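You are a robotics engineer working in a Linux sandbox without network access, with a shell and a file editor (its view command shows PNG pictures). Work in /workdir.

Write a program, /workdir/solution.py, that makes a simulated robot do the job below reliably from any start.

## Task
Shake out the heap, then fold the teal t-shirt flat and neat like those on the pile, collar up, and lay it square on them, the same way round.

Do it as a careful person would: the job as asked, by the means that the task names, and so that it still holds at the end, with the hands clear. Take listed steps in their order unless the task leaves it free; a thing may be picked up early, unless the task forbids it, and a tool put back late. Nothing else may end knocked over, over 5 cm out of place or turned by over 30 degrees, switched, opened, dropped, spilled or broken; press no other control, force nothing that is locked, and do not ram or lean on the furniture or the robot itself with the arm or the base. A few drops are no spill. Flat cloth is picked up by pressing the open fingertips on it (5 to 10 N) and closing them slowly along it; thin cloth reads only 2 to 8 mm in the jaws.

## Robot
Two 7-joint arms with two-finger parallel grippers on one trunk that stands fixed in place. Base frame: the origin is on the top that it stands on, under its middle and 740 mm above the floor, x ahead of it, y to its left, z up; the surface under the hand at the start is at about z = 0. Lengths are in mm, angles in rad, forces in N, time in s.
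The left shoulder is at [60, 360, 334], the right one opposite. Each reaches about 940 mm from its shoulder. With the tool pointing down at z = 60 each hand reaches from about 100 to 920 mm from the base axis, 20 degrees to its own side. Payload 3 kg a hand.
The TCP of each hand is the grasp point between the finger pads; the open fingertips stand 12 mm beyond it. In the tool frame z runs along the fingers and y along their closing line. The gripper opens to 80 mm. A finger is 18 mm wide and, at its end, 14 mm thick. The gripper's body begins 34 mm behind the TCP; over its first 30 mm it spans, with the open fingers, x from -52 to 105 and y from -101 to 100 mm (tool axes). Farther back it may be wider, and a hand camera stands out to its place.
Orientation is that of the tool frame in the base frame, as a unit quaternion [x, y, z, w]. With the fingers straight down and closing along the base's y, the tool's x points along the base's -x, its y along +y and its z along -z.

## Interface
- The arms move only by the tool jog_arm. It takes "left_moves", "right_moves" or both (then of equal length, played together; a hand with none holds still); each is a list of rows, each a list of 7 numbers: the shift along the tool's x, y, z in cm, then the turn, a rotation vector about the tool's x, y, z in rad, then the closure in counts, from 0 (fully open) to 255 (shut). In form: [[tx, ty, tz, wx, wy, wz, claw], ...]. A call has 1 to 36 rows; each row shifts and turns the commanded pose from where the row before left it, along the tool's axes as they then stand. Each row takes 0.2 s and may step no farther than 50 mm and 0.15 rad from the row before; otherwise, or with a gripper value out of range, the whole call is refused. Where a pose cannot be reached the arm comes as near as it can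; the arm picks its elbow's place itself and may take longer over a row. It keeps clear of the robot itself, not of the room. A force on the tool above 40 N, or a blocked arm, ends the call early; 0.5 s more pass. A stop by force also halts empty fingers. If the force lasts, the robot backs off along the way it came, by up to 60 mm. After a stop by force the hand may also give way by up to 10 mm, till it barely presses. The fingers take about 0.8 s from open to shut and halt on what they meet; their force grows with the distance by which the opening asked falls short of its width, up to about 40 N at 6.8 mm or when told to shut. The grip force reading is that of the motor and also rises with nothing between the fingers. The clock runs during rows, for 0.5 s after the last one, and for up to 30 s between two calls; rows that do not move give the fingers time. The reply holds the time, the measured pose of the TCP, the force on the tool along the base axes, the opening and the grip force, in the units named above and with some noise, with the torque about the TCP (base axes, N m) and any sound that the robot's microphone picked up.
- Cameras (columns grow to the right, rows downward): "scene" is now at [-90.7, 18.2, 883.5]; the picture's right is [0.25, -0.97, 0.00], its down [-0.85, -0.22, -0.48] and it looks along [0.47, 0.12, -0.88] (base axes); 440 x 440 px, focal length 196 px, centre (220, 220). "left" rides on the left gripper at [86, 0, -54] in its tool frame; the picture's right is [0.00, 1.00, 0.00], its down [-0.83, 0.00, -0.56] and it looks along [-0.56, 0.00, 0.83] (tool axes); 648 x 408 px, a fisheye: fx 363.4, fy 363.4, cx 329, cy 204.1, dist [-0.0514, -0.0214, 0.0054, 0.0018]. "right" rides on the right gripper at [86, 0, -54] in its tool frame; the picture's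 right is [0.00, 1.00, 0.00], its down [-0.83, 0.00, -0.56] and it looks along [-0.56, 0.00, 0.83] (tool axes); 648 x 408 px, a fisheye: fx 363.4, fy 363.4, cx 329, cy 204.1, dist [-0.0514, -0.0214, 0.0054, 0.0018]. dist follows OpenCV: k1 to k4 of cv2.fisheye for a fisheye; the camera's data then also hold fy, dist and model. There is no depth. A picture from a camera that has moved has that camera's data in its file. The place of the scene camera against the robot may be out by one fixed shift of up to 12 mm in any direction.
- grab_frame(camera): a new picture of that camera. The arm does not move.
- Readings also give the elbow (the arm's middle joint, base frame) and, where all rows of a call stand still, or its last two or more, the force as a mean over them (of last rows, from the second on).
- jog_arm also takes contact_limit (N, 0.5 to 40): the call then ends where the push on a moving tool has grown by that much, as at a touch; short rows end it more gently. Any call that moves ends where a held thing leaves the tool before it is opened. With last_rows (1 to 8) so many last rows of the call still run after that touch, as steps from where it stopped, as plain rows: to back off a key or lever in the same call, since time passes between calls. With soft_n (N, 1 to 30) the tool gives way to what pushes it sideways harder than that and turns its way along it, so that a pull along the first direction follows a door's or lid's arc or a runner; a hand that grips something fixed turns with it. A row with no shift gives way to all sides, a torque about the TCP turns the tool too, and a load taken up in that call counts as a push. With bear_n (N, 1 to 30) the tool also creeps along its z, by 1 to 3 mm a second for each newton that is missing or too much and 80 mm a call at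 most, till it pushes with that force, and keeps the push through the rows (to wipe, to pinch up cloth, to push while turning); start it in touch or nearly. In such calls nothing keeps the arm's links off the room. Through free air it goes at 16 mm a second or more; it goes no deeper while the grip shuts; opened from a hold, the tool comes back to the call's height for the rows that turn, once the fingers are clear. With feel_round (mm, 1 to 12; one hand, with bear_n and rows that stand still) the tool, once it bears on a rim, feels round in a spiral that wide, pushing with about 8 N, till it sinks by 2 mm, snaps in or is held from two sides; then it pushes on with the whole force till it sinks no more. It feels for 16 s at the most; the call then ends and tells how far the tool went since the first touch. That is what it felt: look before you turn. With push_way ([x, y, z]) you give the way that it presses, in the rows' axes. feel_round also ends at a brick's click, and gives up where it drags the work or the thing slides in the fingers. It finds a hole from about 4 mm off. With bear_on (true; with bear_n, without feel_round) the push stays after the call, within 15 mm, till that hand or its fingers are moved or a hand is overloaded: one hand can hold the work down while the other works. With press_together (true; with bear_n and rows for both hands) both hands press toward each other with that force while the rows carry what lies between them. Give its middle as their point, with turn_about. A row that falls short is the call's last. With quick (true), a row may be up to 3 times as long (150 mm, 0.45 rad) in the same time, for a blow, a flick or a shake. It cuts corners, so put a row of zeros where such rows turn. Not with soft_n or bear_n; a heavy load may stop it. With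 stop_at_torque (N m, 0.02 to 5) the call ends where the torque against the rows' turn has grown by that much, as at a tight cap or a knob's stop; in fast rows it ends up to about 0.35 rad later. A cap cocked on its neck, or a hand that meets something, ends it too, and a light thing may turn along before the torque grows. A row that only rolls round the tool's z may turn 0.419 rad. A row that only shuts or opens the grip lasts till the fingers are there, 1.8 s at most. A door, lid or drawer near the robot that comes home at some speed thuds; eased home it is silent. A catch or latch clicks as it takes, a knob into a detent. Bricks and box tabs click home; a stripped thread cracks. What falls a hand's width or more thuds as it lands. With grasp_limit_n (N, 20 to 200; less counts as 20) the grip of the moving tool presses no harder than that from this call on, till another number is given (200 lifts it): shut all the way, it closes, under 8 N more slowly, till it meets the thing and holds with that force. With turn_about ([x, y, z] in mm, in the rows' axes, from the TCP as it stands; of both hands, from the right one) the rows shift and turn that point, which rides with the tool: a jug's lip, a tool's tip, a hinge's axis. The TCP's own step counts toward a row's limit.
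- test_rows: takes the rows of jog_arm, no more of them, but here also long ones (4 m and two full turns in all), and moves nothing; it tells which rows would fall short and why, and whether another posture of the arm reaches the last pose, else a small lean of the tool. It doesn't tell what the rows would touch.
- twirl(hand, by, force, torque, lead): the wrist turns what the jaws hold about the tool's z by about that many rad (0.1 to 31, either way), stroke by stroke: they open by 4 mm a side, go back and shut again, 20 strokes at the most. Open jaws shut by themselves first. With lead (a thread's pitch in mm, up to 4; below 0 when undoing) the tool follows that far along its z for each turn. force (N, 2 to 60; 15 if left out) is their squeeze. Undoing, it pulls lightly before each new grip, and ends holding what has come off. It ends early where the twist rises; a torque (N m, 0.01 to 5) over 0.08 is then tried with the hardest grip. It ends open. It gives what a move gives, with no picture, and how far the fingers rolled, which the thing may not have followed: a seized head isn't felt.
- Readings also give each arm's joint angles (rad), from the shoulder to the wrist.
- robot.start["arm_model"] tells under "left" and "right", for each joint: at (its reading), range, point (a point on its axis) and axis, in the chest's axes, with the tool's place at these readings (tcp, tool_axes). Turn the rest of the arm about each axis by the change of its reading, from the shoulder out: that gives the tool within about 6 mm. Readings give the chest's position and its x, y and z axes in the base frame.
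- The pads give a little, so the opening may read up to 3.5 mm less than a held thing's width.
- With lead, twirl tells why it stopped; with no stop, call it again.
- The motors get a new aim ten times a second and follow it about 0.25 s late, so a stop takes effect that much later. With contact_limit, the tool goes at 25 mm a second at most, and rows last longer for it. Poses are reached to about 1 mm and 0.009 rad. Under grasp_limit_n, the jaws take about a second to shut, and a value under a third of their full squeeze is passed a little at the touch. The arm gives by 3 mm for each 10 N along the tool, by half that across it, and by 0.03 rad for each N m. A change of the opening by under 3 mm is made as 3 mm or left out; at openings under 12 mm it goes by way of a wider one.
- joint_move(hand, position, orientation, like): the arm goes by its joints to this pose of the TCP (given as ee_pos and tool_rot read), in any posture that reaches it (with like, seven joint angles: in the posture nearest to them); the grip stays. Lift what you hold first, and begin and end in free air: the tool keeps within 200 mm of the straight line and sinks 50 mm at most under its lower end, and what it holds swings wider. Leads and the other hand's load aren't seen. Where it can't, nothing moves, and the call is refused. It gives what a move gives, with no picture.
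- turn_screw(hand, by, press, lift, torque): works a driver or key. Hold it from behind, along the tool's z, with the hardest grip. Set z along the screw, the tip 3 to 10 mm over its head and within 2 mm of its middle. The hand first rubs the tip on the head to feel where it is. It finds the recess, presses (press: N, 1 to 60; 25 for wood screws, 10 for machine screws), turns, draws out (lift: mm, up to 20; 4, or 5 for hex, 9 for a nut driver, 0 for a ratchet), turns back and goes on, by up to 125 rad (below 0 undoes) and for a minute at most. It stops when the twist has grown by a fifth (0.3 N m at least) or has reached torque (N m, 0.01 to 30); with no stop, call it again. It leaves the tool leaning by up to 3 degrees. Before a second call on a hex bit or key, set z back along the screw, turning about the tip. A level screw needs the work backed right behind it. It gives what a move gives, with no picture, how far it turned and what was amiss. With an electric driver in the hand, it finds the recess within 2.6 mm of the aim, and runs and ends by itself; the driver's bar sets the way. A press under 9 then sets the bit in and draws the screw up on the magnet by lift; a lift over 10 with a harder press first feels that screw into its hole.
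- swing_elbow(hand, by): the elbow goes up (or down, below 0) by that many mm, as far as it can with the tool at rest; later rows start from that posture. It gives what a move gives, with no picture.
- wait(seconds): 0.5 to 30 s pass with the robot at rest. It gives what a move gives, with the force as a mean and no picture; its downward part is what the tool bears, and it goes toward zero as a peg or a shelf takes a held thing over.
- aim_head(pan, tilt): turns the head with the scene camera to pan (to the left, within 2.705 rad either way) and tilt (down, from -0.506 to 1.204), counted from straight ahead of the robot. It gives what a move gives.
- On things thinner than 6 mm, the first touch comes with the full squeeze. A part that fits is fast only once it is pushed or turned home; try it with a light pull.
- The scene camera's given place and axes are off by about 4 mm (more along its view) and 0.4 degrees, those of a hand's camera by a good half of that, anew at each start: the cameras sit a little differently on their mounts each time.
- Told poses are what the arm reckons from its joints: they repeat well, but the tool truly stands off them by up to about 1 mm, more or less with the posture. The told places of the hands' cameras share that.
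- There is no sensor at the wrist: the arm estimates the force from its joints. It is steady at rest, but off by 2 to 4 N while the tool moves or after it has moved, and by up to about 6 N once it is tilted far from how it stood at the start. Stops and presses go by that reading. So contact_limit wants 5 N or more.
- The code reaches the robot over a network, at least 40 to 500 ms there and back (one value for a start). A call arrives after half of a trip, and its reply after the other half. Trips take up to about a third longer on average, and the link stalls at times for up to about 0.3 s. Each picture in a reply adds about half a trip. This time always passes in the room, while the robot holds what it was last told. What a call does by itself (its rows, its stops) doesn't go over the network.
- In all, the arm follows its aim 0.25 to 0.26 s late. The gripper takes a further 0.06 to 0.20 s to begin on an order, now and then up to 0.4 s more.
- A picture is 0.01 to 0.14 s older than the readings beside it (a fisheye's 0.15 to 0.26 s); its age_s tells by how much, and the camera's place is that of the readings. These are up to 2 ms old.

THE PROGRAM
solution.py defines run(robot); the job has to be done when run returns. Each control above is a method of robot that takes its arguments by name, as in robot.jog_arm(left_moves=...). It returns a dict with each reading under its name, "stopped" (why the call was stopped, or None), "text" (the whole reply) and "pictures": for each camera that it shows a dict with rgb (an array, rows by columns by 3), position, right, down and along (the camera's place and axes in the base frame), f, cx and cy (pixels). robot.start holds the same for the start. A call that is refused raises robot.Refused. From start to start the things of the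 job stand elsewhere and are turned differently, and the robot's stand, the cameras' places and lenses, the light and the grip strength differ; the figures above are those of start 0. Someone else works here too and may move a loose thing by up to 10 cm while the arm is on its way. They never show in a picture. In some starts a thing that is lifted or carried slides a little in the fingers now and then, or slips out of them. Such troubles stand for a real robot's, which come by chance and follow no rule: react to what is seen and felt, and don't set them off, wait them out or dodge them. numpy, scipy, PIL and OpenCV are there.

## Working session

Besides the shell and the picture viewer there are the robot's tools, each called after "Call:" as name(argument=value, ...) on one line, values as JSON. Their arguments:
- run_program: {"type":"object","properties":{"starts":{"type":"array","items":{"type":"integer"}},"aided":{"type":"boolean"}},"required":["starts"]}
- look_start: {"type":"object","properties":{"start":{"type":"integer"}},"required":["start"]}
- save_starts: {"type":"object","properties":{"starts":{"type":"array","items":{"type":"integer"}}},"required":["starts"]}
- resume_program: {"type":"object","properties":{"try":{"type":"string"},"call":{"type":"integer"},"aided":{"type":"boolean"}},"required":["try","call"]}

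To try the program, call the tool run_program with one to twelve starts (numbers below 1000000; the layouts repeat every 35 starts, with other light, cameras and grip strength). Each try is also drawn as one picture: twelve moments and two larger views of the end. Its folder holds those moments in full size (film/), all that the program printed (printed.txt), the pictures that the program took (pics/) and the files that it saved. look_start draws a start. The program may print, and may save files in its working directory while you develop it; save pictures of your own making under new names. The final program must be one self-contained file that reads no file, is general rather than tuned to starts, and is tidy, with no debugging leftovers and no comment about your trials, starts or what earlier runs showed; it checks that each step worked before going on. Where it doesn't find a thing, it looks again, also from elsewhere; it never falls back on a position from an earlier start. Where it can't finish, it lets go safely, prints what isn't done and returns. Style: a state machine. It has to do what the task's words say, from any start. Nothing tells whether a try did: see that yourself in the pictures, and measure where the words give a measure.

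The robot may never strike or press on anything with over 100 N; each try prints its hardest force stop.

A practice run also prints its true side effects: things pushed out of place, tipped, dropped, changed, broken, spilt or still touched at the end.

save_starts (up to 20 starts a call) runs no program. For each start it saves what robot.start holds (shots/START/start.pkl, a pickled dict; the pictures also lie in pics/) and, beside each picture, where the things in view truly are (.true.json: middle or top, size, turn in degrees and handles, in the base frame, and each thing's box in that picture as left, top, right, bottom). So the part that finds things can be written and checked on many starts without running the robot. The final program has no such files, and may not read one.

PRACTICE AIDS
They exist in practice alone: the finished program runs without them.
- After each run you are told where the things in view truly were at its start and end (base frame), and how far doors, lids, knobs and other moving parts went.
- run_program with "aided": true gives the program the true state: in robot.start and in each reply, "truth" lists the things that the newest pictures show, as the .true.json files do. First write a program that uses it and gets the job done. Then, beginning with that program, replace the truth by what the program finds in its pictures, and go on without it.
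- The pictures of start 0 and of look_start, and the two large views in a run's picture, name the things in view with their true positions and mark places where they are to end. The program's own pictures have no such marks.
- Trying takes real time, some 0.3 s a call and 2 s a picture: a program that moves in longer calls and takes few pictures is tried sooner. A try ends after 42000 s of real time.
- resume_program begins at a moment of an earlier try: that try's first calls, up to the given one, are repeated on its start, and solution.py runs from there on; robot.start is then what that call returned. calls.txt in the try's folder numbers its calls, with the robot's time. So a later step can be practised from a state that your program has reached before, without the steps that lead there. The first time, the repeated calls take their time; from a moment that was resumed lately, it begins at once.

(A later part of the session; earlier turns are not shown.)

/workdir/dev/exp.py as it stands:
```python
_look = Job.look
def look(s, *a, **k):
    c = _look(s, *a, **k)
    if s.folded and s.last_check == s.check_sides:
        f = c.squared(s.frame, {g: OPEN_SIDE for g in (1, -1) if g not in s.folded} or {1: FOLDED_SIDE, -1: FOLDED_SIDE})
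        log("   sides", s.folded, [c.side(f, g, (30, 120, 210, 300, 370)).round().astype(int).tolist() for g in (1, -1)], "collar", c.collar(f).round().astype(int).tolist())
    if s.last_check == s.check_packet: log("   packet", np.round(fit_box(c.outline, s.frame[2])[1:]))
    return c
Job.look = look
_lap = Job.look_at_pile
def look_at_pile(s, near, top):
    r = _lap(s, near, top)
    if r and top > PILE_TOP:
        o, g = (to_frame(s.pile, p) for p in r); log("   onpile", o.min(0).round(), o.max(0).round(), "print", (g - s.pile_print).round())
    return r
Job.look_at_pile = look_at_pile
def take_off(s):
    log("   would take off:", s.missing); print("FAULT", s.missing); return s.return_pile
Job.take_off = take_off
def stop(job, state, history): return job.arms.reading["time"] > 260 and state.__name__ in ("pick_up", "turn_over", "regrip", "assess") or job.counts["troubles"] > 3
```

View /tmp/a.png

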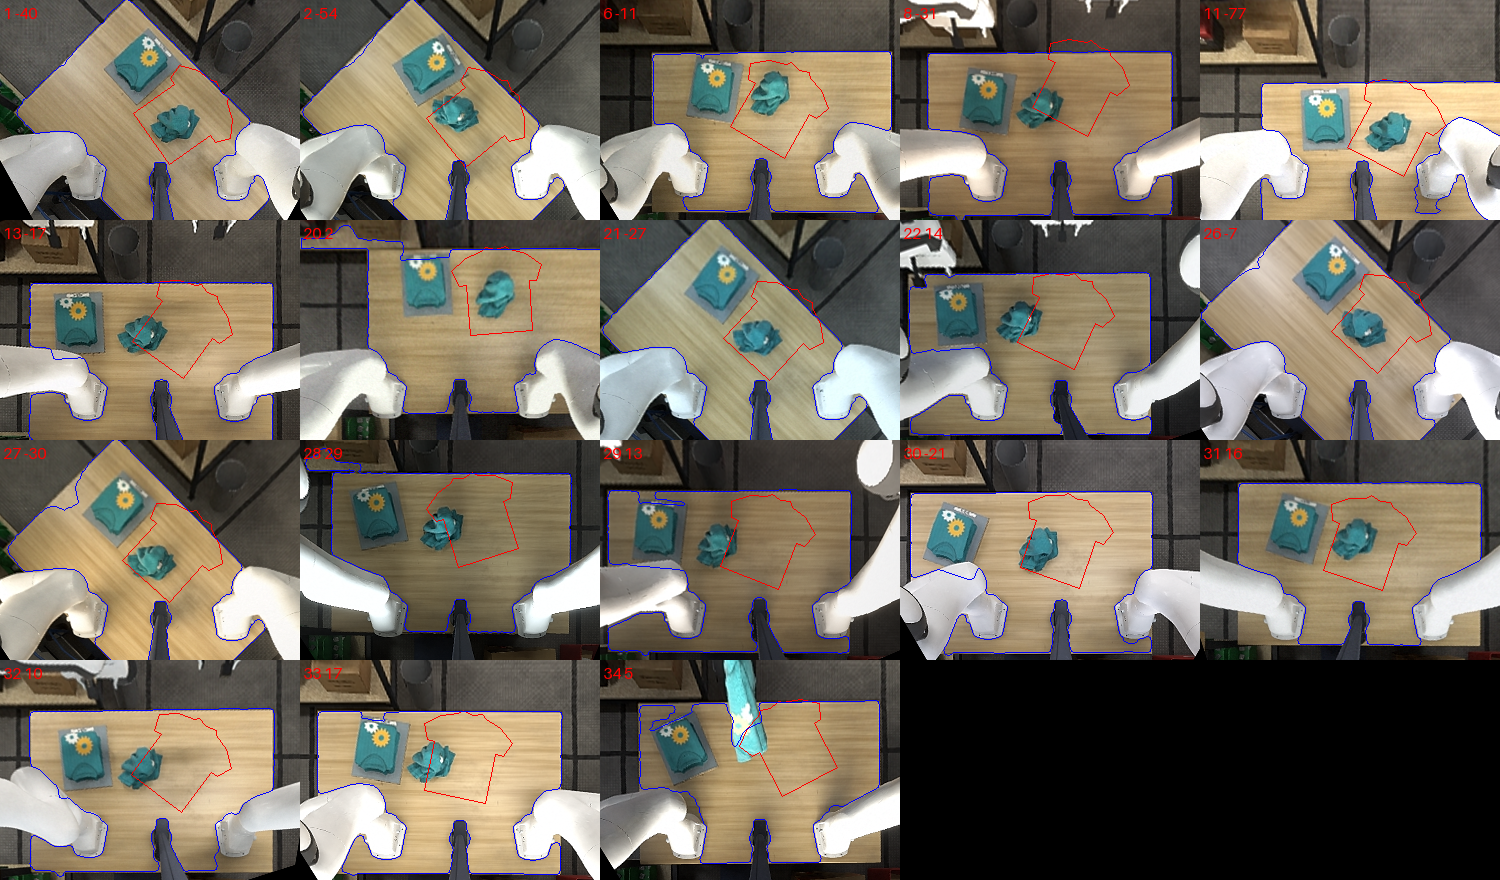

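```bash
cd /workdir && wc -l src/*.py dev/debug.py dev/exp.py && cat src/a_head.py src/f_job.py
```

```text
   95 src/a_head.py
  199 src/b_vision.py
  147 src/c_model.py
  195 src/d_arms.py
  117 src/e_strokes.py
  642 src/f_job.py
   58 dev/debug.py
   20 dev/exp.py
 1473 total
"""Shake out the heaped t-shirt, fold it like those on the pile and lay it on them.

A state machine: each state makes one move with the cloth, looks at the result and
names the next state. Lengths are in mm, angles in rad, all in the base frame.
"""
import collections
import contextlib
import itertools

import cv2
import numpy as np
from scipy.spatial.transform import Rotation

HANDS = ("left", "right")
SIDE = {"left": 1, "right": -1}
OTHER = {"left": "right", "right": "left"}

# The shirt, lying flat. Its own frame starts in the middle of the hem and points to the collar.
BODY_WIDTH = 314
BODY_LENGTH = 432
ARMPIT = 250
CUFF = (325, 225)

# The pile and its board. The pile's frame starts in its middle and points from the collar to the fold.
PILE_SIZE = (222, 184)
PILE_TOP = 51
BOARD_SIZE = (300, 240)
BOARD_MIDDLE = (8, -4)

MOST_STEPS = 110
MOST_TROUBLES = 14


class Trouble(Exception):
    """A step did not go as planned."""


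class FellShort(Trouble):
    """An arm could not follow its way."""


class Jolt(Trouble):
    """A move was stopped by what the hand felt."""


class OutOfReach(Trouble):
    """The arms have no good way to make a move."""


# ---------------------------------------------------------------- plane geometry

def heading(angle):
    return np.stack([np.cos(angle), np.sin(angle)], -1)


def bearing(v):
    return np.arctan2(v[..., 1], v[..., 0])


def norm(v):
    return np.linalg.norm(v, axis=-1)


def unit(v):
    return v / np.maximum(norm(v), 1e-9)[..., None]


def wrap(angle, period=2 * np.pi):
    return (angle + period / 2) % period - period / 2


def to_world(frame, along, across):
    """A frame is (x, y, angle); across counts to the left of its direction."""
    frame = np.asarray(frame, float)
    along, across = np.asarray(along)[..., None], np.asarray(across)[..., None]
    return frame[..., :2] + along * heading(frame[..., 2]) + across * heading(frame[..., 2] + np.pi / 2)


def to_frame(frame, points):
    offset = np.asarray(points, float) - frame[:2]
    return np.stack([offset @ heading(frame[2]), offset @ heading(frame[2] + np.pi / 2)], -1)


def beside(frame, size, points):
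    """How far points lie outside a rectangle of this size round the frame's origin."""
    return (abs(to_frame(frame, points[..., :2])) - np.divide(size, 2)).max(-1)


def slid(frame, distance):
    """The frame moved to its left, by one distance or by each of many."""
    return np.insert(to_world(frame, 0, distance), 2, frame[2], -1)


def board_under(pile):
    return np.r_[to_world(pile, *BOARD_MIDDLE), pile[2]]


# ---------------------------------------------------------------- the job
# Outlines of one half of the shirt: (along, across, how far that point has to lie inside the table's edge).

LINE_OUTLINE = [(10, 0, 20), (50, 90, 20), (180, 90, 0), (320, 60, 0)]
SPREAD_OUTLINE = [(0, 0, 35), (0, 160, 35), (150, 160, 0), (300, 215, -20), (330, 100, -20), (330, 0, -20)]
FLAT_OUTLINE = [(0, 0, 10), (0, 160, 15), (125, 160, -10), (ARMPIT, 195, -15), (*CUFF, -10), (380, 160, -30),
                (BODY_LENGTH, 50, -30), (BODY_LENGTH, 0, -30)]


class Job:
    def __init__(self, robot):
        self.robot = robot
        self.arms = Arms(robot, self.above_pile)
        self.pile = None          # frame: its middle, pointing from the collar to the fold
        self.pile_print = None    # the middle of the print, in that frame
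        self.home = None          # where the pile belongs, while its board is slid aside
        self.aside = 0            # how far the board is still to be slid to make room
        self.table = self.room = None
        self.places = None        # frames where the shirt can be folded, and their scores
        self.where = None         # about where the shirt is
        self.cloth = None         # the last look at it
        self.spread_at = None     # the frame at which it has just been spread
        self.frame = None         # its frame, once it lies flat
        self.folded = []          # the sides that are folded in
        self.packet = None        # frame and width of the folded shirt
        self.next_tip = None      # where to pick it up next, if that is known
        self.tip_way = 0.0        # the way in which the tip pointed that one hand holds
        self.counts = collections.Counter()
        self.shunned = []         # pinches after which something went wrong
        self.last_check = self.survey
        self.missing, self.trouble = "the shirt is not folded", "none"

    # ------------------------------------------------------------ looking

    def above_pile(self, points):
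        """How far points of a hand are clear of the table and the pile, counted double."""
        if self.pile is None:
            return 2 * points[..., 2]
        return 2 * np.maximum(beside(self.pile, PILE_SIZE, points), points[..., 2] - PILE_TOP + 4)

    def room_at(self, points):
        return self.table.sample(self.room, points)

    def photograph(self, centre, height):
        """A picture from above a place, by a hand that holds nothing."""
        arms, options = self.arms, []
        free = [hand for hand in HANDS if not arms.holds(hand)]
        for hand, yaw, lower, aside, back in itertools.product(free, (0, 0.4, -0.4), (0, 60, 120), (0, 80, 160), (0, 100)):
            pose = np.array([centre[0] + 25 - back, centre[1] + aside * SIDE[hand], height - lower, yaw, 0.45 - back / height, 0])
            pose[:3] -= CAMERA_MOUNT @ tool_axes(pose)
            other = OTHER[hand]
            balls, slack = arm_shape(hand, pose, self.above_pile)
            others, _ = arm_shape(other, PARKED[other] if other in free else arms.pose[other], self.above_pile)
            cost = 10 * abs(yaw) + (lower + aside + 2 * back) / 8 + norm(pose[:3] - arms.pose[hand][:3]) / 200
            options.append((min(slack, clearance(balls, others), ENOUGH) - cost, hand, pose))
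        _, hand, pose = max(options, key=lambda option: option[0])
        with contextlib.suppress(FellShort):
            arms.travel({h: pose if h == hand else PARKED[h] for h in free}, claw=0)
        if len(free) == 2:
            arms.straighten(free)
        return self.robot.grab_frame(camera=hand)["pictures"][hand]

    def overview(self):
        """The whole table in the scene camera, with the arms out of the way."""
        self.arms.travel(PARKED, claw=0)
        self.robot.aim_head(pan=0.0, tilt=0.95)
        return [self.robot.grab_frame(camera="scene")["pictures"]["scene"]]

    def shirt_in(self, cameras, centre, reach, step=2.0):
        """The largest piece of teal that is not the pile, or None."""
        plan = Plan(cameras, centre, reach, 5.0, step)
        corners = box(self.pile, *np.add(PILE_SIZE, 24))
        hidden = [corners]
        for camera in cameras:
            eye = np.asarray(camera["position"])
            hidden.append(eye[:2] + (corners - eye[:2]) * (eye[2] - 5) / (eye[2] - PILE_TOP))
        pile = plan.inside(cv2.convexHull(np.vstack(hidden).astype(np.float32))[:, 0])
        blobs = plan.blobs(plan.teal & ~pile & (self.room_at(plan.points) > -150), 2500)
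        return Cloth(plan, blobs[0]) if blobs else None

    def look(self, height=600, whole=True):
        """Look at the shirt; again from elsewhere if it is not, or not wholly, in the picture."""
        cameras, centre = [], self.where
        for _ in range(3):
            cameras.append(self.photograph(centre, height))
            cloth = self.shirt_in(cameras, self.where, 430)
            if cloth is None:
                if not whole:
                    break
                afar = self.shirt_in(self.overview(), (400, 0), 800, 5.0)
                if afar is None:
                    break
                cameras, centre, self.where = [], afar.middle, afar.middle
                continue
            cut = cloth.mask & cloth.plan.grown(~cloth.plan.seen, 6)
            if not whole or not cut.any():
                break
            centre = (cloth.middle + cloth.plan.points[cut].mean(0)) / 2
        if cloth is None:
            raise Trouble("the shirt is not to be seen")
        self.cloth, self.where = cloth, (cloth.outline.min(0) + cloth.outline.max(0)) / 2
        return cloth

    def look_at_pile(self, near, top):
        """The outline of the pile nearest to a place and the middle of the print on it, or None."""
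        camera = self.photograph(near, 450)
        plan = Plan([camera], near, 300, top - 12, 1.5)
        blobs = [plan.hull(blob) for blob in plan.blobs(plan.teal, 12000)]
        blob = min(blobs, key=lambda blob: norm(plan.points[blob].mean(0) - near), default=None)
        if blob is None or plan.area(plan.print_on(blob)) < 1500:
            return None
        return plan.outline(blob), plan.points[plan.print_on(blob)].mean(0)

    def find_pile(self, near):
        """Measure the pile, if it is about there and nothing lies on it; tell whether it was."""
        for _ in range(2):
            sight = self.look_at_pile(near, PILE_TOP)
            if sight is None:
                return False
            outline, gears = sight
            near = outline.mean(0)
            frame, *size = fit_box(outline, bearing(gears - near))
            if abs(np.subtract(size, PILE_SIZE)).max() < 15:
                self.pile, self.pile_print = frame, to_frame(frame, gears)
                return True
        return False

    # ------------------------------------------------------------ choosing places and hands

    def fit(self, frames, outline):
        """About 0 for frames at which an outline lies well on the table and clear of the pile, else less."""
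        outline = np.r_[outline, np.add(outline[1:], outline[:-1]) / 2]
        along, across, margin = np.r_[outline, outline * (1, -1, 1)].T
        points = to_world(frames[:, None], along, across)
        inner = to_world(frames[:, None], along, across / 3)
        room = np.minimum(self.room_at(points) - margin, beside(self.pile, PILE_SIZE, np.array([points, inner])).min(0) - 35)
        return (np.minimum(room.min(-1), 0) + 0.8 * np.minimum(room - 30, 0).mean(-1)
                - 0.03 * norm(points.mean(1) - (420, 0)))

    def choose(self, paths, bonus=0, least=-15, **options):
        """The best candidate among strokes, as its number and the poses of the hands that take part."""
        scores, poses = best_hold(paths, self.above_pile, shunned=self.shunned, **options)
        best = np.argmax(scores + bonus)
        if scores[best] < least:
            raise OutOfReach("the arms cannot reach")
        return best, {hand: way[best] for hand, way in poses.items() if not np.isnan(way[best]).any()}

    def shift_needed(self, packet=None):
        """How far to its right the pile has to be slid for both hands to lay the shirt on it."""
        shifts = np.r_[0, np.arange(40, 360, 20)]
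        piles = slid(self.pile, -shifts)
        paths = [path[:, 6:] for path in carry_strokes(piles, piles)]
        scores, _ = best_hold(paths, lambda points: 2 * points[..., 2], hands=HANDS)
        if packet is not None:
            gaps = np.minimum.accumulate([beside(board_under(pile), BOARD_SIZE, packet).min() for pile in piles])
            scores[1:][gaps[1:] < 8] = -np.inf
        return shifts[np.argmax(np.minimum(scores, 18) - 0.04 * shifts - 6 * (shifts > 0))]

    def folding_slack(self, frames):
        """How well the arms reach every fold of a shirt that lies flat at these frames."""
        length, width = PACKET_SIZE
        fold = BODY_LENGTH - length
        pile = slid(self.pile, -self.shift_needed())
        carry = carry_strokes(np.c_[to_world(frames, fold, 0), frames[:, 2]], pile)
        packet = to_world(frames[:, None], np.linspace(fold, BODY_LENGTH, 5).repeat(2), np.tile((0.5, -0.5), 5) * width)
        scores = [np.minimum(2 * beside(board_under(pile), BOARD_SIZE, packet).min(-1) - 40, ENOUGH),
                  best_hold([path[:, 1:8] for path in carry], self.above_pile, hands=HANDS)[0],
                  best_hold(half_strokes(frames, [(10, 66), (10, -66)], fold), self.above_pile)[0] + 8]
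        for sign in (1, -1):
            scores.append(best_hold(side_strokes(frames, sign, (14, 146), (330, 205)), self.above_pile, side_turns(sign))[0])
        return np.min(scores, 0) + 0.05 * (np.sum(scores, 0) - len(scores) * ENOUGH)

    def hem_slack(self, frames):
        """How well the arms can lay a shirt out by its hem at these frames."""
        stops = ((BODY_LENGTH + 20, 480), (230, 230), (14, 22))
        paths = [stroke(*[(to_world(frames, along, across), height, frames[:, 2]) for along, height in stops])
                 for across in (146, -146)]
        return best_hold(paths, self.above_pile)[0]

    def find_places(self):
        """Where the shirt can be laid flat so that every fold is in reach."""
        frames, scores = search(lambda frames: self.fit(frames, FLAT_OUTLINE) - 8 * abs(frames[:, 2] - self.pile[2]),
                                lambda frames: np.minimum(self.hem_slack(frames), self.folding_slack(frames)),
                                self.pile[2] + np.radians(np.arange(-90, 91, 10)))
        good = scores > scores[0] - 12
        self.places = frames[good], scores[good]
        return scores[0]

    def room_wanted(self):
        """How far to its left the board should be slid first, where the table is too tight for folding."""
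        pile, shift = self.pile, 0
        score = self.find_places()
        for farther in range(10, 210, 10):
            aside = slid(pile, farther)
            if self.room_at(box(aside, *PILE_SIZE)).min() < -15 or best_push(aside, -farther, HANDS)[0] < -15:
                break
            shift = farther
        if score > -8 or shift < 40:
            return 0
        places, self.pile = self.places, slid(pile, shift)
        gain = self.find_places() - score
        self.places, self.pile = places, pile
        return shift if gain > 8 else 0

    def hem_corner(self, sign, inset):
        """Where to pinch the hem's corner on one side, in the shirt's frame."""
        local = to_frame(self.frame, self.cloth.outline)
        local = local[local[:, 0] < 120]
        return local[np.argmax(sign * local[:, 1] - local[:, 0])] + (inset, -14 * sign)

    def edges(self, sign, along):
        return self.cloth.side(self.frame, sign, along)

    def too_wide(self, sign):
        """By how much a folded side lies too far out, at places along the part that will be on top."""
        along = np.arange(170, 370, 10)
        return self.edges(sign, along) - np.polyval(FOLDED_SIDE, along)

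    # ------------------------------------------------------------ moves that several states share

    def lay(self, stops, hanging, step=46.0):
        """Lift the cloth by the first way points until it hangs still, lay it out and let go."""
< truncated lines 330-451 >
...      hand, held = OTHER[holder], arms.pose[holder]
        cloth = self.look(430, whole=False)
        line = np.r_[held[:2], bearing(cloth.middle - held[:2])]
        along, across = to_frame(line, cloth.outline).T
        line[:2], _ = cloth.tip(along - 0.3 * abs(across))
        if norm(line[:2] - held[:2]) < 300:  # it hangs short, so it is held somewhere in the middle
            arms.release([holder])
            self.next_tip = line[:2]
            return self.pick_up
        sign = min((1, -1), key=lambda sign: cloth.side(line, sign, (-60, -75, -90)).sum())
        grip = to_world(line, -20, sign * np.clip(cloth.side(line, sign, [-20]) - 12, 0, 25))
        path = stroke((grip, CLEAR, line[2]), (grip, PRESS + 2, line[2]))
        kept = stroke(*[(held[None, :2], held[2], held[3] + np.pi / 2)] * 2)
        _, stops = self.choose([kept, path], turns=[[0], (0, 0.6, -0.6)], hands=[holder, hand])
        arms.pinch({hand: stops[hand]}, 40)
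        return self.spread

    def spread(self):
        """Stretch the shirt between both hands, shake it so that it unrolls, and lay it down."""
        arms = self.arms
        grips = [arms.pose[hand][:2] for hand in HANDS]
        closing = [arms.pose[hand][3] + np.pi / 2 for hand in HANDS]
        wanted = self.places[0][0, 2] + np.pi
        span = min(1.2 * norm(arms.pose["left"][:3] - arms.pose["right"][:3]), CUFF_SPAN) / 2

        def strokes(frames):
            return [path[:, 2:] for path in lay_strokes(frames, grips, closing, 380, (-27, 320, span), (310, 35, span - 5))]

        def arms_for(frames):
            corners = [stroke((to_world(frames, 14, across), PRESS, frames[:, 2])) for across in (-146, 146)]
            return np.minimum(best_hold(strokes(frames), self.above_pile, hands=HANDS, held=arms.pose)[0],
                              best_hold(corners, self.above_pile, hem_turns(), HANDS)[0]) - 15 * abs(wrap(frames[:, 2] - wanted))

        frames, _ = search(lambda frames: self.fit(frames, SPREAD_OUTLINE), arms_for, wanted + np.radians(np.arange(-60, 61, 10)))
        self.last_check, self.where, self.counts["turnovers"] = self.assess, to_world(frames[0], 170, 0), 0
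        _, stops = self.choose(strokes(frames[:1]), hands=HANDS, held=arms.pose)
        arms.move(part(stops, 0, 4))
        arms.pull_taut(10)
        arms.move(part(stops, 3, 4))
        arms.jerk(HANDS, 110)
        self.lay(part(stops, 3), 1)
        self.spread_at = frames[0]
        return self.assess

    def assess(self):
        """See how far the shirt lies open, and go on from there."""
        self.last_check, self.folded, self.counts["tucks"] = self.assess, [], 0
        cloth = self.look()
        frame, misfit = cloth.find_hem()
        if misfit > 8 or self.counts["turnovers"] > 6:
            return self.regrip if self.spread_at is not None and self.counts["regrips"] < 2 else self.pick_up
        self.frame = cloth.squared(frame, {1: OPEN_SIDE, -1: OPEN_SIDE})
        collar = cloth.collar(self.frame)[:, 0]
        shoulders = cloth.end(self.frame, 1, (-130, -90, 90, 130)) - collar.max() + (47, 27, 27, 47)
        sleeve = min(self.edges(sign, np.arange(230, 400, 4)).max() for sign in (1, -1))
        short = max(BODY_LENGTH - 25 - collar.min(), np.ptp(collar), -shoulders.min(), CUFF[1] - sleeve, 2.5 * misfit)
        if cloth.print_shows or short > 16 + 2 * self.counts["turnovers"]:
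            return self.turn_over
        if self.folding_slack(self.frame[None]) < min(-15, self.places[1][0] - 20) - 4 * self.counts["turnovers"]:
            return self.turn_over
        self.spread_at = None
        return self.fold_side

    def regrip(self):
        """The two grips were not both sleeves: pair the tip that hung lowest with the one that belongs to it."""
        cloth = self.cloth
        along, across = to_frame(self.spread_at, cloth.outline).T
        self.spread_at = None
        self.counts["regrips"] += 1
        lowest = cloth.tip(-along)
        ends = [cloth.tip(sign * across + 0.7 * along) for sign in (1, -1)]
        if along.min() > 135:
            return self.pick_up
        if not cloth.is_cuff(lowest[0]):
            other = min(ends, key=lambda end: abs(norm(end[0] - lowest[0]) - 0.88 * BODY_WIDTH))
            middle, line = (lowest[0] + other[0]) / 2, bearing(lowest[0] - other[0])
            self.frame = np.r_[middle, line + np.pi / 2 * np.sign(wrap(bearing(cloth.middle - middle) - line))]
            return self.turn_over
        other = max(ends, key=lambda end: norm(end[0] - lowest[0]))
        paths = [stroke(*(((tip - 18 * way)[None], height, bearing(way)) for height in (CLEAR, PRESS))) for tip, way in (lowest, other)]
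        try:
            _, stops = self.choose(paths, least=0, turns=[(0, 0.6, -0.6)] * 2)
        except OutOfReach:
            return self.pick_up
        self.arms.pinch(stops, 40)
        return self.spread

    def turn_over(self):
        """Hang the shirt from its hem and lay it out on its other face: chest down at a place for folding."""
        self.spread_at = None
        grips = [to_world(self.frame, *self.hem_corner(sign, 4)) for sign in (1, -1)]
        chest_up = self.cloth.print_shows or not self.counts["turnovers"]
        frames, scores = self.places
        reachable = best_hold(turn_over_strokes(frames, grips, self.frame[2]), self.above_pile, hem_turns())[0] > -15
        if chest_up and reachable.any():
            frames, scores = frames[reachable], scores[reachable]
        else:
            wanted = frames[0, 2] + (0 if chest_up else np.pi)

            def arms_for(frames):
                slack = best_hold(turn_over_strokes(frames, grips, self.frame[2]), self.above_pile, hem_turns())[0]
                return np.minimum(slack, 25) - 25 * abs(wrap(frames[:, 2] - wanted))

            frames, scores = search(lambda frames: self.fit(frames, FLAT_OUTLINE), arms_for,
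                                    self.frame[2] + np.radians(np.arange(80, 281, 10)))
            frames, scores = frames[:1], scores[:1]
        try:
            best, stops = self.choose(turn_over_strokes(frames, grips, self.frame[2]), 2 * scores, turns=hem_turns())
        except OutOfReach:
            return self.pick_up
        self.arms.pinch(stops, 30)
        self.counts["turnovers"] += 1
        self.where = to_world(frames[best], BODY_LENGTH / 2, 0)
        self.lay(part(stops, 2), 4)
        return self.assess

    # ------------------------------------------------------------ states: folding

    def fold_side(self):
        """Fold one side of the body in, with its sleeve."""
        frame = self.frame
        sign = -self.folded[0] if self.folded else 1 if to_frame(frame, self.pile[:2])[1] > 0 else -1
        local = to_frame(frame, self.cloth.outline) * (1, sign)
        sleeve = local[local[:, 1] > local[:, 1].max() - 22].mean(0) - (0, 8)
        wider = np.clip(-0.6 * np.median(self.too_wide(-sign)), -10, 10) if self.folded else 0
        strokes = side_strokes(frame[None], sign, self.hem_corner(sign, 14) * (1, sign), sleeve, wider, 10)
        self.flip(self.choose(strokes, turns=side_turns(sign))[1], 36)
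        self.folded.append(sign)
        return self.check_sides

    def check_sides(self):
        """See that the folded sides are straight and that no sleeve sticks out."""
        self.last_check = self.check_sides
        cloth = self.look()
        sides = {-self.folded[0]: OPEN_SIDE} if len(self.folded) == 1 else dict.fromkeys((1, -1), FOLDED_SIDE)
        self.frame = cloth.squared(self.frame, sides)
        errors = [self.too_wide(sign) for sign in self.folded]
        if np.percentile(np.abs([*errors, sum(errors)]), 75, axis=1).max() > 20:
            return self.assess
        if cloth.collar(self.frame)[:, 0].min() < BODY_LENGTH - 55:
            return self.assess
        if self.stray() is not None:
            return self.tuck if self.counts["tucks"] < 4 else self.assess
        return self.fold_half if len(self.folded) == 2 else self.fold_side

    def stray(self):
        """The point of a sleeve that sticks out past a folded side, or None."""
        along = np.arange(200, 370, 4)
        for sign in self.folded:
            edges = self.edges(sign, along)
            if edges.max() > np.median(self.edges(sign, np.arange(120, 230, 10))) + 17:
                return along[edges > edges.max() - 3].mean(), sign * edges.max()
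        return None

    def tuck(self):
        """Turn a stray sleeve in."""
        self.counts["tucks"] += 1
        along, across = self.stray()
        path = flip_stroke(self.frame[None], (along, across - 7 * np.sign(across)), (along, 25 * np.sign(across)), 0, 48, 8)
        path[:, 1, 2] += 4
        self.flip(self.choose([path], turns=[(0, 0.4, -0.4)])[1], 30)
        return self.check_sides

    def fold_half(self):
        """Fold the hem up to the shoulders."""
        cloth, frame = self.cloth, self.frame
        crease = cloth.collar(frame)[:, 0].max() - PACKET_SIZE[0]
        corners = [sign * (np.median(self.edges(sign, (25, 35, 45))) - 17) for sign in (1, -1)]
        paths = half_strokes(frame[None], [(cloth.end(frame, -1, [across])[0] + 10, across) for across in corners], crease, 14)
        for path in paths:
            path[:, 1, 2] += 3
        self.flip(self.choose(paths, turns=[(0, 0.4, -0.4)] * 2)[1], 42)
        self.where, self.counts["pushes"] = to_world(frame, crease + PACKET_SIZE[0] / 2, 0), 0
        return self.check_packet

    def check_packet(self):
        """Measure the pile anew, and see that the folded shirt is of its size."""
        self.last_check = self.check_packet
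        if not self.find_pile(self.pile[:2]):
            raise Trouble("the pile is not to be seen")
        cloth = self.look(450)
        frame, *size = fit_box(cloth.outline, self.frame[2])
        if abs(np.subtract(size, PILE_SIZE)).max() > 25:
            return self.pick_up
        self.frame = frame
        fold = np.median(cloth.end(frame, -1, np.arange(-70, 71, 10)))
        left, right = (np.median(self.edges(sign, fold + np.arange(20, 50, 5))) for sign in (1, -1))
        self.packet = np.r_[to_world(frame, fold, (left - right) / 2), frame[2]], left + right
        self.missing = "the folded shirt is not on the pile"
        return self.bring_pile if self.counts["pushes"] < 2 and self.shift_needed(cloth.outline) else self.carry

    # ------------------------------------------------------------ states: onto the pile

    def bring_pile(self):
        """Slide the pile's board nearer, so that both hands reach over it."""
        self.counts["pushes"] += 1
        self.slide_board(-self.shift_needed(self.cloth.outline))
        return self.check_packet

    def carry(self):
        """Lift the folded shirt by the corners of its fold and lay it on the pile, chest up."""
        frame, width = self.packet
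        _, stops = self.choose(carry_strokes(frame[None], self.pile[None], width), least=-30, hands=HANDS)
        self.arms.pinch(stops, 60)
        self.last_check = self.check_pile
        self.lay(part(stops, 2), 5, 30.0)
        self.counts["carries"] += 1
        return self.check_pile

    def fault_on_pile(self):
        """What is wrong with the shirt on the pile, or None."""
        sight = self.look_at_pile(self.pile[:2], PILE_TOP + 33)
        if sight is None:
            return "the shirt does not lie chest up on the pile"
        outline, gears = (to_frame(self.pile, points) for points in sight)
        if (abs(outline).max(0) > np.divide(PILE_SIZE, 2) + 19).any():
            return "the shirt sticks out over the pile's edge"
        if abs(gears - self.pile_print).max() > 25:
            return "the shirt does not lie square on the pile"
        return None

    def check_pile(self):
        """See that the shirt has left the table and lies square on the pile, with nothing sticking out."""
        self.last_check = self.check_pile
        self.missing = self.fault_on_pile()
        if self.missing and self.counts["carries"] < 3:
            return self.take_off
        return self.return_pile

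    def take_off(self):
        """Take the shirt off the pile and drop it on the table, to begin anew."""
        grip = to_world(self.pile, 40, 0)[None]
        path = stroke((grip, PILE_TOP + CLEAR, self.pile[2]), (grip, PILE_TOP + 42, self.pile[2]))
        _, stops = self.choose([path], turns=[(0, np.pi / 2)])
        self.arms.pinch(stops, 50)
        (hand,) = stops
        self.hold_high(hand, to_world(self.places[0][0], 200, 0))
        self.where, self.missing = self.arms.pose[hand][:2], "the shirt is not folded"
        self.last_check = self.pick_up
        self.arms.release([hand])
        return self.pick_up

    def return_pile(self):
        """Slide the board back to where it was, and take the hands away."""
        self.last_check = self.return_pile
        if self.home is not None:
            self.slide_board(to_frame(self.pile, self.home[:2])[1])
            self.home = None
        self.arms.travel(PARKED, claw=0)
        return None

    # ------------------------------------------------------------ states: when something goes wrong

    def recover(self):
        """Keep one hand's hold if the cloth hangs from it; else open the hands, lift them clear and look again."""
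        arms = self.arms
        self.counts["troubles"] += 1
        self.shunned.append(arms.last_pinch)
        arms.last_pinch = {}
        holder = next((hand for hand in HANDS if arms.holds(hand) and arms.pose[hand][2] > 200), None)
        if holder and self.counts["troubles"] % 3:
            arms.release([OTHER[holder]])
            self.tip_way = arms.pose[holder][3] + np.pi / 2
            return self.shake
        arms.release(HANDS)
        for hand in HANDS:
            arms.go_upright(hand, PARKED[hand])
        if self.last_check in (self.assess, self.check_sides, self.check_packet) and not self.counts["troubles"] % 3:
            return self.pick_up
        return self.last_check

    def give_up(self):
        self.last_check = self.give_up
        self.arms.release(HANDS)
        return self.return_pile

    def work(self, state, most_steps, most_troubles):
        """Run the states from this one on; tell whether they came to their end."""
        self.counts["troubles"] = 0
        for _ in range(most_steps):
            try:
                state = state()
            except (Trouble, self.robot.Refused) as trouble:
                state, self.trouble = self.recover, str(trouble)
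            if state is None or self.counts["troubles"] > most_troubles:
                break
        return state is None


def run(robot):
    job = Job(robot)
    if not job.work(job.survey, MOST_STEPS, MOST_TROUBLES):
        job.work(job.give_up, 8, 2)
    if job.missing:
        print(f"Not done: {job.missing}. Last trouble: {job.trouble}.")
    if job.home is not None:
        print("Not done: the pile's board is not back in its place.")
```

```bash
cd /workdir && cat src/e_strokes.py && cat dev/exp.py && cat dev/build.sh
```

```text
# ---------------------------------------------------------------- strokes with the cloth
# Each takes an array of frames and gives, for each hand that it needs, the way points for every frame.

PRESS = 16       # height of the TCP when the fingertips just meet flat cloth
CLEAR = 110      # height at which a hand is clear of it
TAKEN_UP = 13    # by so much a crease comes out nearer than half way between pinch and landing
CUFF_SPAN = 420
PACKET_SIZE = (226, 186)
OPEN_SIDE = (0.0, BODY_WIDTH / 2)
FOLDED_SIDE = (0.03, 84)  # slope and half width at the hem: narrower there, as the lower half lies hidden
TUNE = dict(half_taken=8, half_land=42)


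def flip_stroke(frames, start, end, closing, land, parts):
    """Pinch at start, carry the cloth over in an arch to end and leave it there."""
    start, end, closing = to_world(frames, *start), to_world(frames, *end), frames[:, 2] + closing
    half = (end - start) / 2
    arch = [(start + half * (1 - np.cos(t)), PRESS + (land - PRESS) * t / np.pi + 0.65 * norm(half) * np.sin(t), closing)
            for t in np.linspace(0, np.pi, parts + 1)]
    beyond = end + 18 * unit(half)
    return stroke((start, CLEAR, closing), *arch, (beyond, land + 25, closing), (beyond, CLEAR, closing))


def side_strokes(frames, sign, corner, sleeve, wider=0, parts=3):
    """Fold one side in; corner and sleeve are (along, out to that side)."""
    strokes = []
    for (along, out), land in ((corner, 26), (sleeve, 32)):
        half_way = np.polyval(FOLDED_SIDE, along) + wider + TAKEN_UP
        strokes.append(flip_stroke(frames, (along, sign * out), (along, sign * (2 * half_way - out)), np.pi / 2, land, parts))
    return strokes


def side_turns(sign):
    return [(0, sign * np.pi / 4), (0, -sign * np.pi / 4)]


def half_strokes(frames, grips, crease, parts=4):
    """Fold the hem up about a crease; grips are (along, across)."""
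    return [flip_stroke(frames, (along, across), (2 * (crease - TUNE["half_taken"]) - along, across), 0, TUNE["half_land"], parts)
            for along, across in grips]


def lay_strokes(frames, grips, closing, lift, start, end):
    """Take two grips from where they are, let the cloth hang between them and lay it out.

    start and end are (along, height, half span) in the frames; the first grip ends on their right.
    """
    middle, line = np.mean(grips, 0), bearing(grips[0] - grips[1])
    turn = wrap(frames[:, 2] - np.pi / 2 - line)
    over = to_world(frames, start[0], 0)
    stops = [(middle + share * (over - middle), height, line + share * turn,
              (1 - share) * norm(grips[0] - grips[1]) / 2 + share * start[2], share * turn)
             for share, height in ((0.15, 0.4 * lift), (0.45, 0.85 * lift), (0.75, lift), (1, lift))]
    for share in (0, 0.33, 0.67, 1):
        along, height, span = np.add(start, share * np.subtract(end, start))
        stops.append((to_world(frames, along, 0), height, line + turn, span, turn))
    strokes = []
    for grip, angle, side in zip(grips, closing, (1, -1)):
        way = [(place + side * np.asarray(span)[..., None] * heading(across), height, angle + turned)
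               for place, height, across, span, turned in stops]
        away = way[-1][0] + 20 * np.sign(end[0] - start[0]) * heading(frames[:, 2])
        strokes.append(stroke((grip, CLEAR, angle), (grip, PRESS, angle), *way, (away, 50, angle + turn), (away, CLEAR, angle + turn)))
    return strokes


def turn_over_strokes(frames, grips, closing):
    """Hang the shirt from the left and right corner of its hem and lay it on its other face."""
    span = min(norm(grips[0] - grips[1]) + 15, BODY_WIDTH - 18) / 2
    return lay_strokes(frames, grips, [closing] * 2, 480, (BODY_LENGTH + 20, 440, span), (14, 22, span))


def hem_turns():
    return [(0, -np.pi / 4, np.pi / 2), (0, np.pi / 4, np.pi / 2)]


def carry_strokes(packets, piles, width=PACKET_SIZE[1]):
    """Hang the folded shirt from the corners of its fold and lay it on the pile, collar first.

    A packet's frame starts in the middle of its fold and points to its collar.
    """
    packets, piles = np.broadcast_arrays(packets, piles)
    length = PILE_SIZE[0]
    near, far = -length / 2 - 38, length / 2 - 18
    lifted = np.c_[to_world(packets, 170, 0), packets[:, 2]]
    over = np.c_[to_world(piles, near, 0), packets[:, 2] + wrap(piles[:, 2] - packets[:, 2])]
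    piles = np.c_[piles[:, :2], over[:, 2]]
    laying = ((near, length), ((near + far) / 2, 0.55 * length), (far - 20, 42), (far, 26), (far + 20, 51), (far + 20, 116))
    stops = [(packets, 10, CLEAR), (packets, 10, PRESS + 7), (packets, 60, 150),
             *((lifted + share * (over - lifted), 0, PILE_TOP + length + 50) for share in (0, 0.33, 0.67, 1)),
             *((piles, along, PILE_TOP + height) for along, height in laying)]
    return [stroke(*((to_world(frames, along, sign * (width / 2 - 18)), height, frames[:, 2]) for frames, along, height in stops))
            for sign in (1, -1)]


def push_poses(pile, distance, facing):
    """Slide the pile's board to its left (below 0: right) with both fingertips against its edge.

    The hand leans away from the pile; facing is 1 with its camera on the far side, else -1.
    """
    way = np.sign(distance)
    edge = BOARD_MIDDLE[1] - way * (BOARD_SIZE[1] / 2 + 10)
    stops = [(edge - 25 * way, 170), (edge - 25 * way, 30), (edge - 25 * way, 16.5), (edge + distance, 16.5),
             (edge + distance - 25 * way, 26), (edge + distance - 40 * way, 170)]
    yaw, lean = pile[2] + facing * way * np.pi / 2, -0.4 if facing > 0 else 0.55
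    return np.array([[*to_world(pile, BOARD_MIDDLE[0], across), height, yaw, lean, 0] for across, height in stops])


def best_push(pile, distance, hands):
    """The score, the hand and the poses of the best way to slide the board."""
    options = []
    for hand, facing, turns in itertools.product(hands, (1, -1), (-1, 0, 1)):
        poses = push_poses(pile, distance, facing) + (0, 0, 0, 2 * np.pi * turns, 0, 0)
        slack = arm_shape(hand, poses, lambda points: ENOUGH + points[..., 2])[1].min()
        options.append((min(slack, 15) + 2 * facing, hand, poses))
    return max(options, key=lambda option: option[0])
_look = Job.look
def look(s, *a, **k):
    c = _look(s, *a, **k)
    if s.folded and s.last_check == s.check_sides:
        f = c.squared(s.frame, {g: OPEN_SIDE for g in (1, -1) if g not in s.folded} or {1: FOLDED_SIDE, -1: FOLDED_SIDE})
        log("   sides", s.folded, [c.side(f, g, (30, 120, 210, 300, 370)).round().astype(int).tolist() for g in (1, -1)], "collar", c.collar(f).round().astype(int).tolist())
    if s.last_check == s.check_packet: log("   packet", np.round(fit_box(c.outline, s.frame[2])[1:]))
    return c
Job.look = look
_lap = Job.look_at_pile
def look_at_pile(s, near, top):
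    r = _lap(s, near, top)
    if r and top > PILE_TOP:
        o, g = (to_frame(s.pile, p) for p in r); log("   onpile", o.min(0).round(), o.max(0).round(), "print", (g - s.pile_print).round())
    return r
Job.look_at_pile = look_at_pile
def take_off(s):
    log("   would take off:", s.missing); print("FAULT", s.missing); return s.return_pile
Job.take_off = take_off
def stop(job, state, history): return job.arms.reading["time"] > 260 and state.__name__ in ("pick_up", "turn_over", "regrip", "assess") or job.counts["troubles"] > 3
#!/bin/bash
# build.sh [final]
cd /workdir
cat src/a_head.py src/b_vision.py src/c_model.py src/d_arms.py src/e_strokes.py src/f_job.py > solution.py
if [ "$1" != final ]; then python3 - <<'PY'
d=open('/workdir/dev/debug.py').read().replace('exec(open("/workdir/dev/exp.py").read())',open('/workdir/dev/exp.py').read())
open('/workdir/solution.py','a').write(d)
PY
fi
python3 -m py_compile solution.py && rm -rf __pycache__
```

```bash
cd /workdir && sed -n 228,362p src/f_job.py
```

```text
        self.arms.check_hold(stops)
        self.arms.let_go(part(stops, -2))

    def flip(self, stops, opening):
        self.arms.pinch(stops, opening)
        self.arms.move(part(stops, 2, -2), step=32.0)
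        self.arms.check_hold(stops)
        self.arms.let_go(part(stops, -2))

    def slide_board(self, distance):
        """Push the pile's board to its left (below 0: right) with a free hand."""
        arms = self.arms
        free = [hand for hand in HANDS if not arms.holds(hand)]
        score, hand, poses = best_push(self.pile, distance, free)
        if score < -40:
            raise OutOfReach("the pile's board is out of reach")
        arms.travel({h: poses[0] if h == hand else PARKED[h] for h in free}, claw=0)
        arms.move({hand: poses[1:2]}, step=30.0)
        arms.move({hand: poses[2:3]}, step=6.0)
        if self.home is None:
            self.home = self.pile
        arms.move({hand: poses[3:4]}, step=12.0, rest=1)
        self.pile = slid(self.pile, distance)
        arms.move({hand: poses[4:]}, step=25.0)

    def hold_high(self, hand, place):
        """Let the shirt hang free from one hand, as near above a place as the arm likes."""
        held = self.arms.pose[hand]
        places = place + np.array(list(itertools.product((0, 60, -60), repeat=2)))
        closing = held[3] + np.pi / 2 + bearing(places - SHOULDER[hand][:2]) - bearing(held[:2] - SHOULDER[hand][:2])
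        path = stroke((held[:2], held[2] + 200, held[3] + np.pi / 2), (held[:2], 520, held[3] + np.pi / 2), (places, 560, closing))
        self.arms.move(self.choose([path], -0.1 * norm(places - place), -60, hands=[hand], held=self.arms.pose)[1])
        self.arms.check_hold([hand])

    # ------------------------------------------------------------ states: shaking out

    def survey(self):
        """Find the pile, the heap and the free part of the table."""
        self.table = plan = Plan(self.overview(), (400, 0), 800, 0.0, 5.0)
        blobs = [blob for blob in plan.blobs(plan.teal, 8000) if 100 < plan.points[blob].mean(0)[0] < 800][:2]
        blobs.sort(key=lambda blob: -plan.area(plan.print_on(plan.hull(blob))))
        for pile, heap in itertools.permutations(blobs, 2):
            if self.find_pile(plan.points[pile].mean(0)):
                self.where = plan.points[heap].mean(0)
                self.room = find_room(plan, heap, beside(board_under(self.pile), BOARD_SIZE, plan.points) < 5)
                self.aside = self.room_wanted()
                return self.pick_up
        raise Trouble("the heap and the pile are not both to be seen")

    def pick_up(self):
        """Pinch the tip that sticks out farthest."""
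        self.last_check = self.pick_up
        cloth = self.look()
        reach = norm(cloth.outline - cloth.middle) + np.minimum(self.room_at(cloth.outline), 0)
        if self.next_tip is not None:
            reach += 100 * (norm(cloth.outline - self.next_tip) < 60)
            self.next_tip = None
        hand = "right" if self.pile[1] > 0 else "left"
        for _ in range(4):
            tip, way = cloth.tip(reach)
            grip = (tip - 22 * way)[None]
            path = stroke((grip, 170, bearing(way)), (grip, PRESS, bearing(way)), (grip, 330, bearing(way)))
            for hands in ([hand], [OTHER[hand]]):
                with contextlib.suppress(OutOfReach):
                    self.arms.pinch(self.choose([path], least=0, turns=[(0, 0.5, -0.5)], hands=hands)[1], 40)
                    self.tip_way = bearing(way)
                    return self.make_room if self.aside else self.shake
            reach[norm(cloth.outline - tip) < 60] = -np.inf
        raise OutOfReach("no tip of the shirt is in reach")

    def make_room(self):
        """Hold the shirt up with one hand and slide the pile's board out of the way with the other."""
        arms = self.arms
        hand = next(hand for hand in HANDS if arms.holds(hand))
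        yaw, distance, self.aside = arms.pose[hand][3], self.aside, 0
        self.hold_high(hand, to_world(self.pile, 0, -460))
        self.tip_way += arms.pose[hand][3] - yaw
        self.slide_board(distance)
        self.find_pile(self.pile[:2])
        self.find_places()
        return self.shake

    def shake(self):
        """Shake the shirt out from one hand and draw it along the table, so that its far tip shows."""
        arms = self.arms
        self.counts["regrips"] = 0
        hand = next(hand for hand in HANDS if arms.holds(hand))
        held = arms.pose[hand]
        closing = self.tip_way + wrap(held[3] + np.pi / 2 - self.tip_way, np.pi)

        def draw(frames):
            along = closing + wrap(frames[:, 2] + np.pi - closing)
            return stroke((held[:2], max(held[2], 250), closing), (frames[:, :2], 610, along), (frames[:, :2], 480, along),
                          (to_world(frames, 200, 0), 305, along), (to_world(frames, 400, 0), 130, along))

        def arms_for(frames):
            line = draw(frames)
            tip = stroke(*[(to_world(frames, 60, across), PRESS, frames[:, 2]) for across in (0, -80, 0, 80, 0)])
            drawn = best_hold([line], self.above_pile, hands=[hand], held=arms.pose)[0]
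            met = best_hold([line[:, [-1] * 5], tip], self.above_pile, [[0], (0, 0.6, -0.6)], [hand, OTHER[hand]])[0]
            return np.minimum(drawn, met) - 8 * abs(wrap(frames[:, 2] - SIDE[hand] * np.pi / 2))

        self.last_check = self.pick_up
        frames, _ = search(lambda frames: self.fit(frames, LINE_OUTLINE), arms_for,
                           SIDE[hand] * np.pi / 2 + np.radians(np.arange(-60, 61, 15)))
        way = self.choose([draw(frames[:1])], hands=[hand], held=arms.pose)[1][hand]
        arms.travel({OTHER[hand]: PARKED[OTHER[hand]]}, claw=0)
        arms.move({hand: way[:2]})
        arms.jerk([hand], 70)
        arms.check_hold([hand])
        arms.move({hand: way[2:]})
        self.where = to_world(frames[0], 100, 0)
        return self.take_far_tip

    def take_far_tip(self):
        """Pinch the tip farthest from the holding hand, on its slimmer side: a sleeve rather than the hem."""
        arms = self.arms
        holder = next(hand for hand in HANDS if arms.holds(hand))
        hand, held = OTHER[holder], arms.pose[holder]
        cloth = self.look(430, whole=False)
        line = np.r_[held[:2], bearing(cloth.middle - held[:2])]
        along, across = to_frame(line, cloth.outline).T
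        line[:2], _ = cloth.tip(along - 0.3 * abs(across))
        if norm(line[:2] - held[:2]) < 300:  # it hangs short, so it is held somewhere in the middle
            arms.release([holder])
            self.next_tip = line[:2]
            return self.pick_up
        sign = min((1, -1), key=lambda sign: cloth.side(line, sign, (-60, -75, -90)).sum())
        grip = to_world(line, -20, sign * np.clip(cloth.side(line, sign, [-20]) - 12, 0, 25))
        path = stroke((grip, CLEAR, line[2]), (grip, PRESS + 2, line[2]))
        kept = stroke(*[(held[None, :2], held[2], held[3] + np.pi / 2)] * 2)
        _, stops = self.choose([kept, path], turns=[[0], (0, 0.6, -0.6)], hands=[holder, hand])
        arms.pinch({hand: stops[hand]}, 40)
        return self.spread
```

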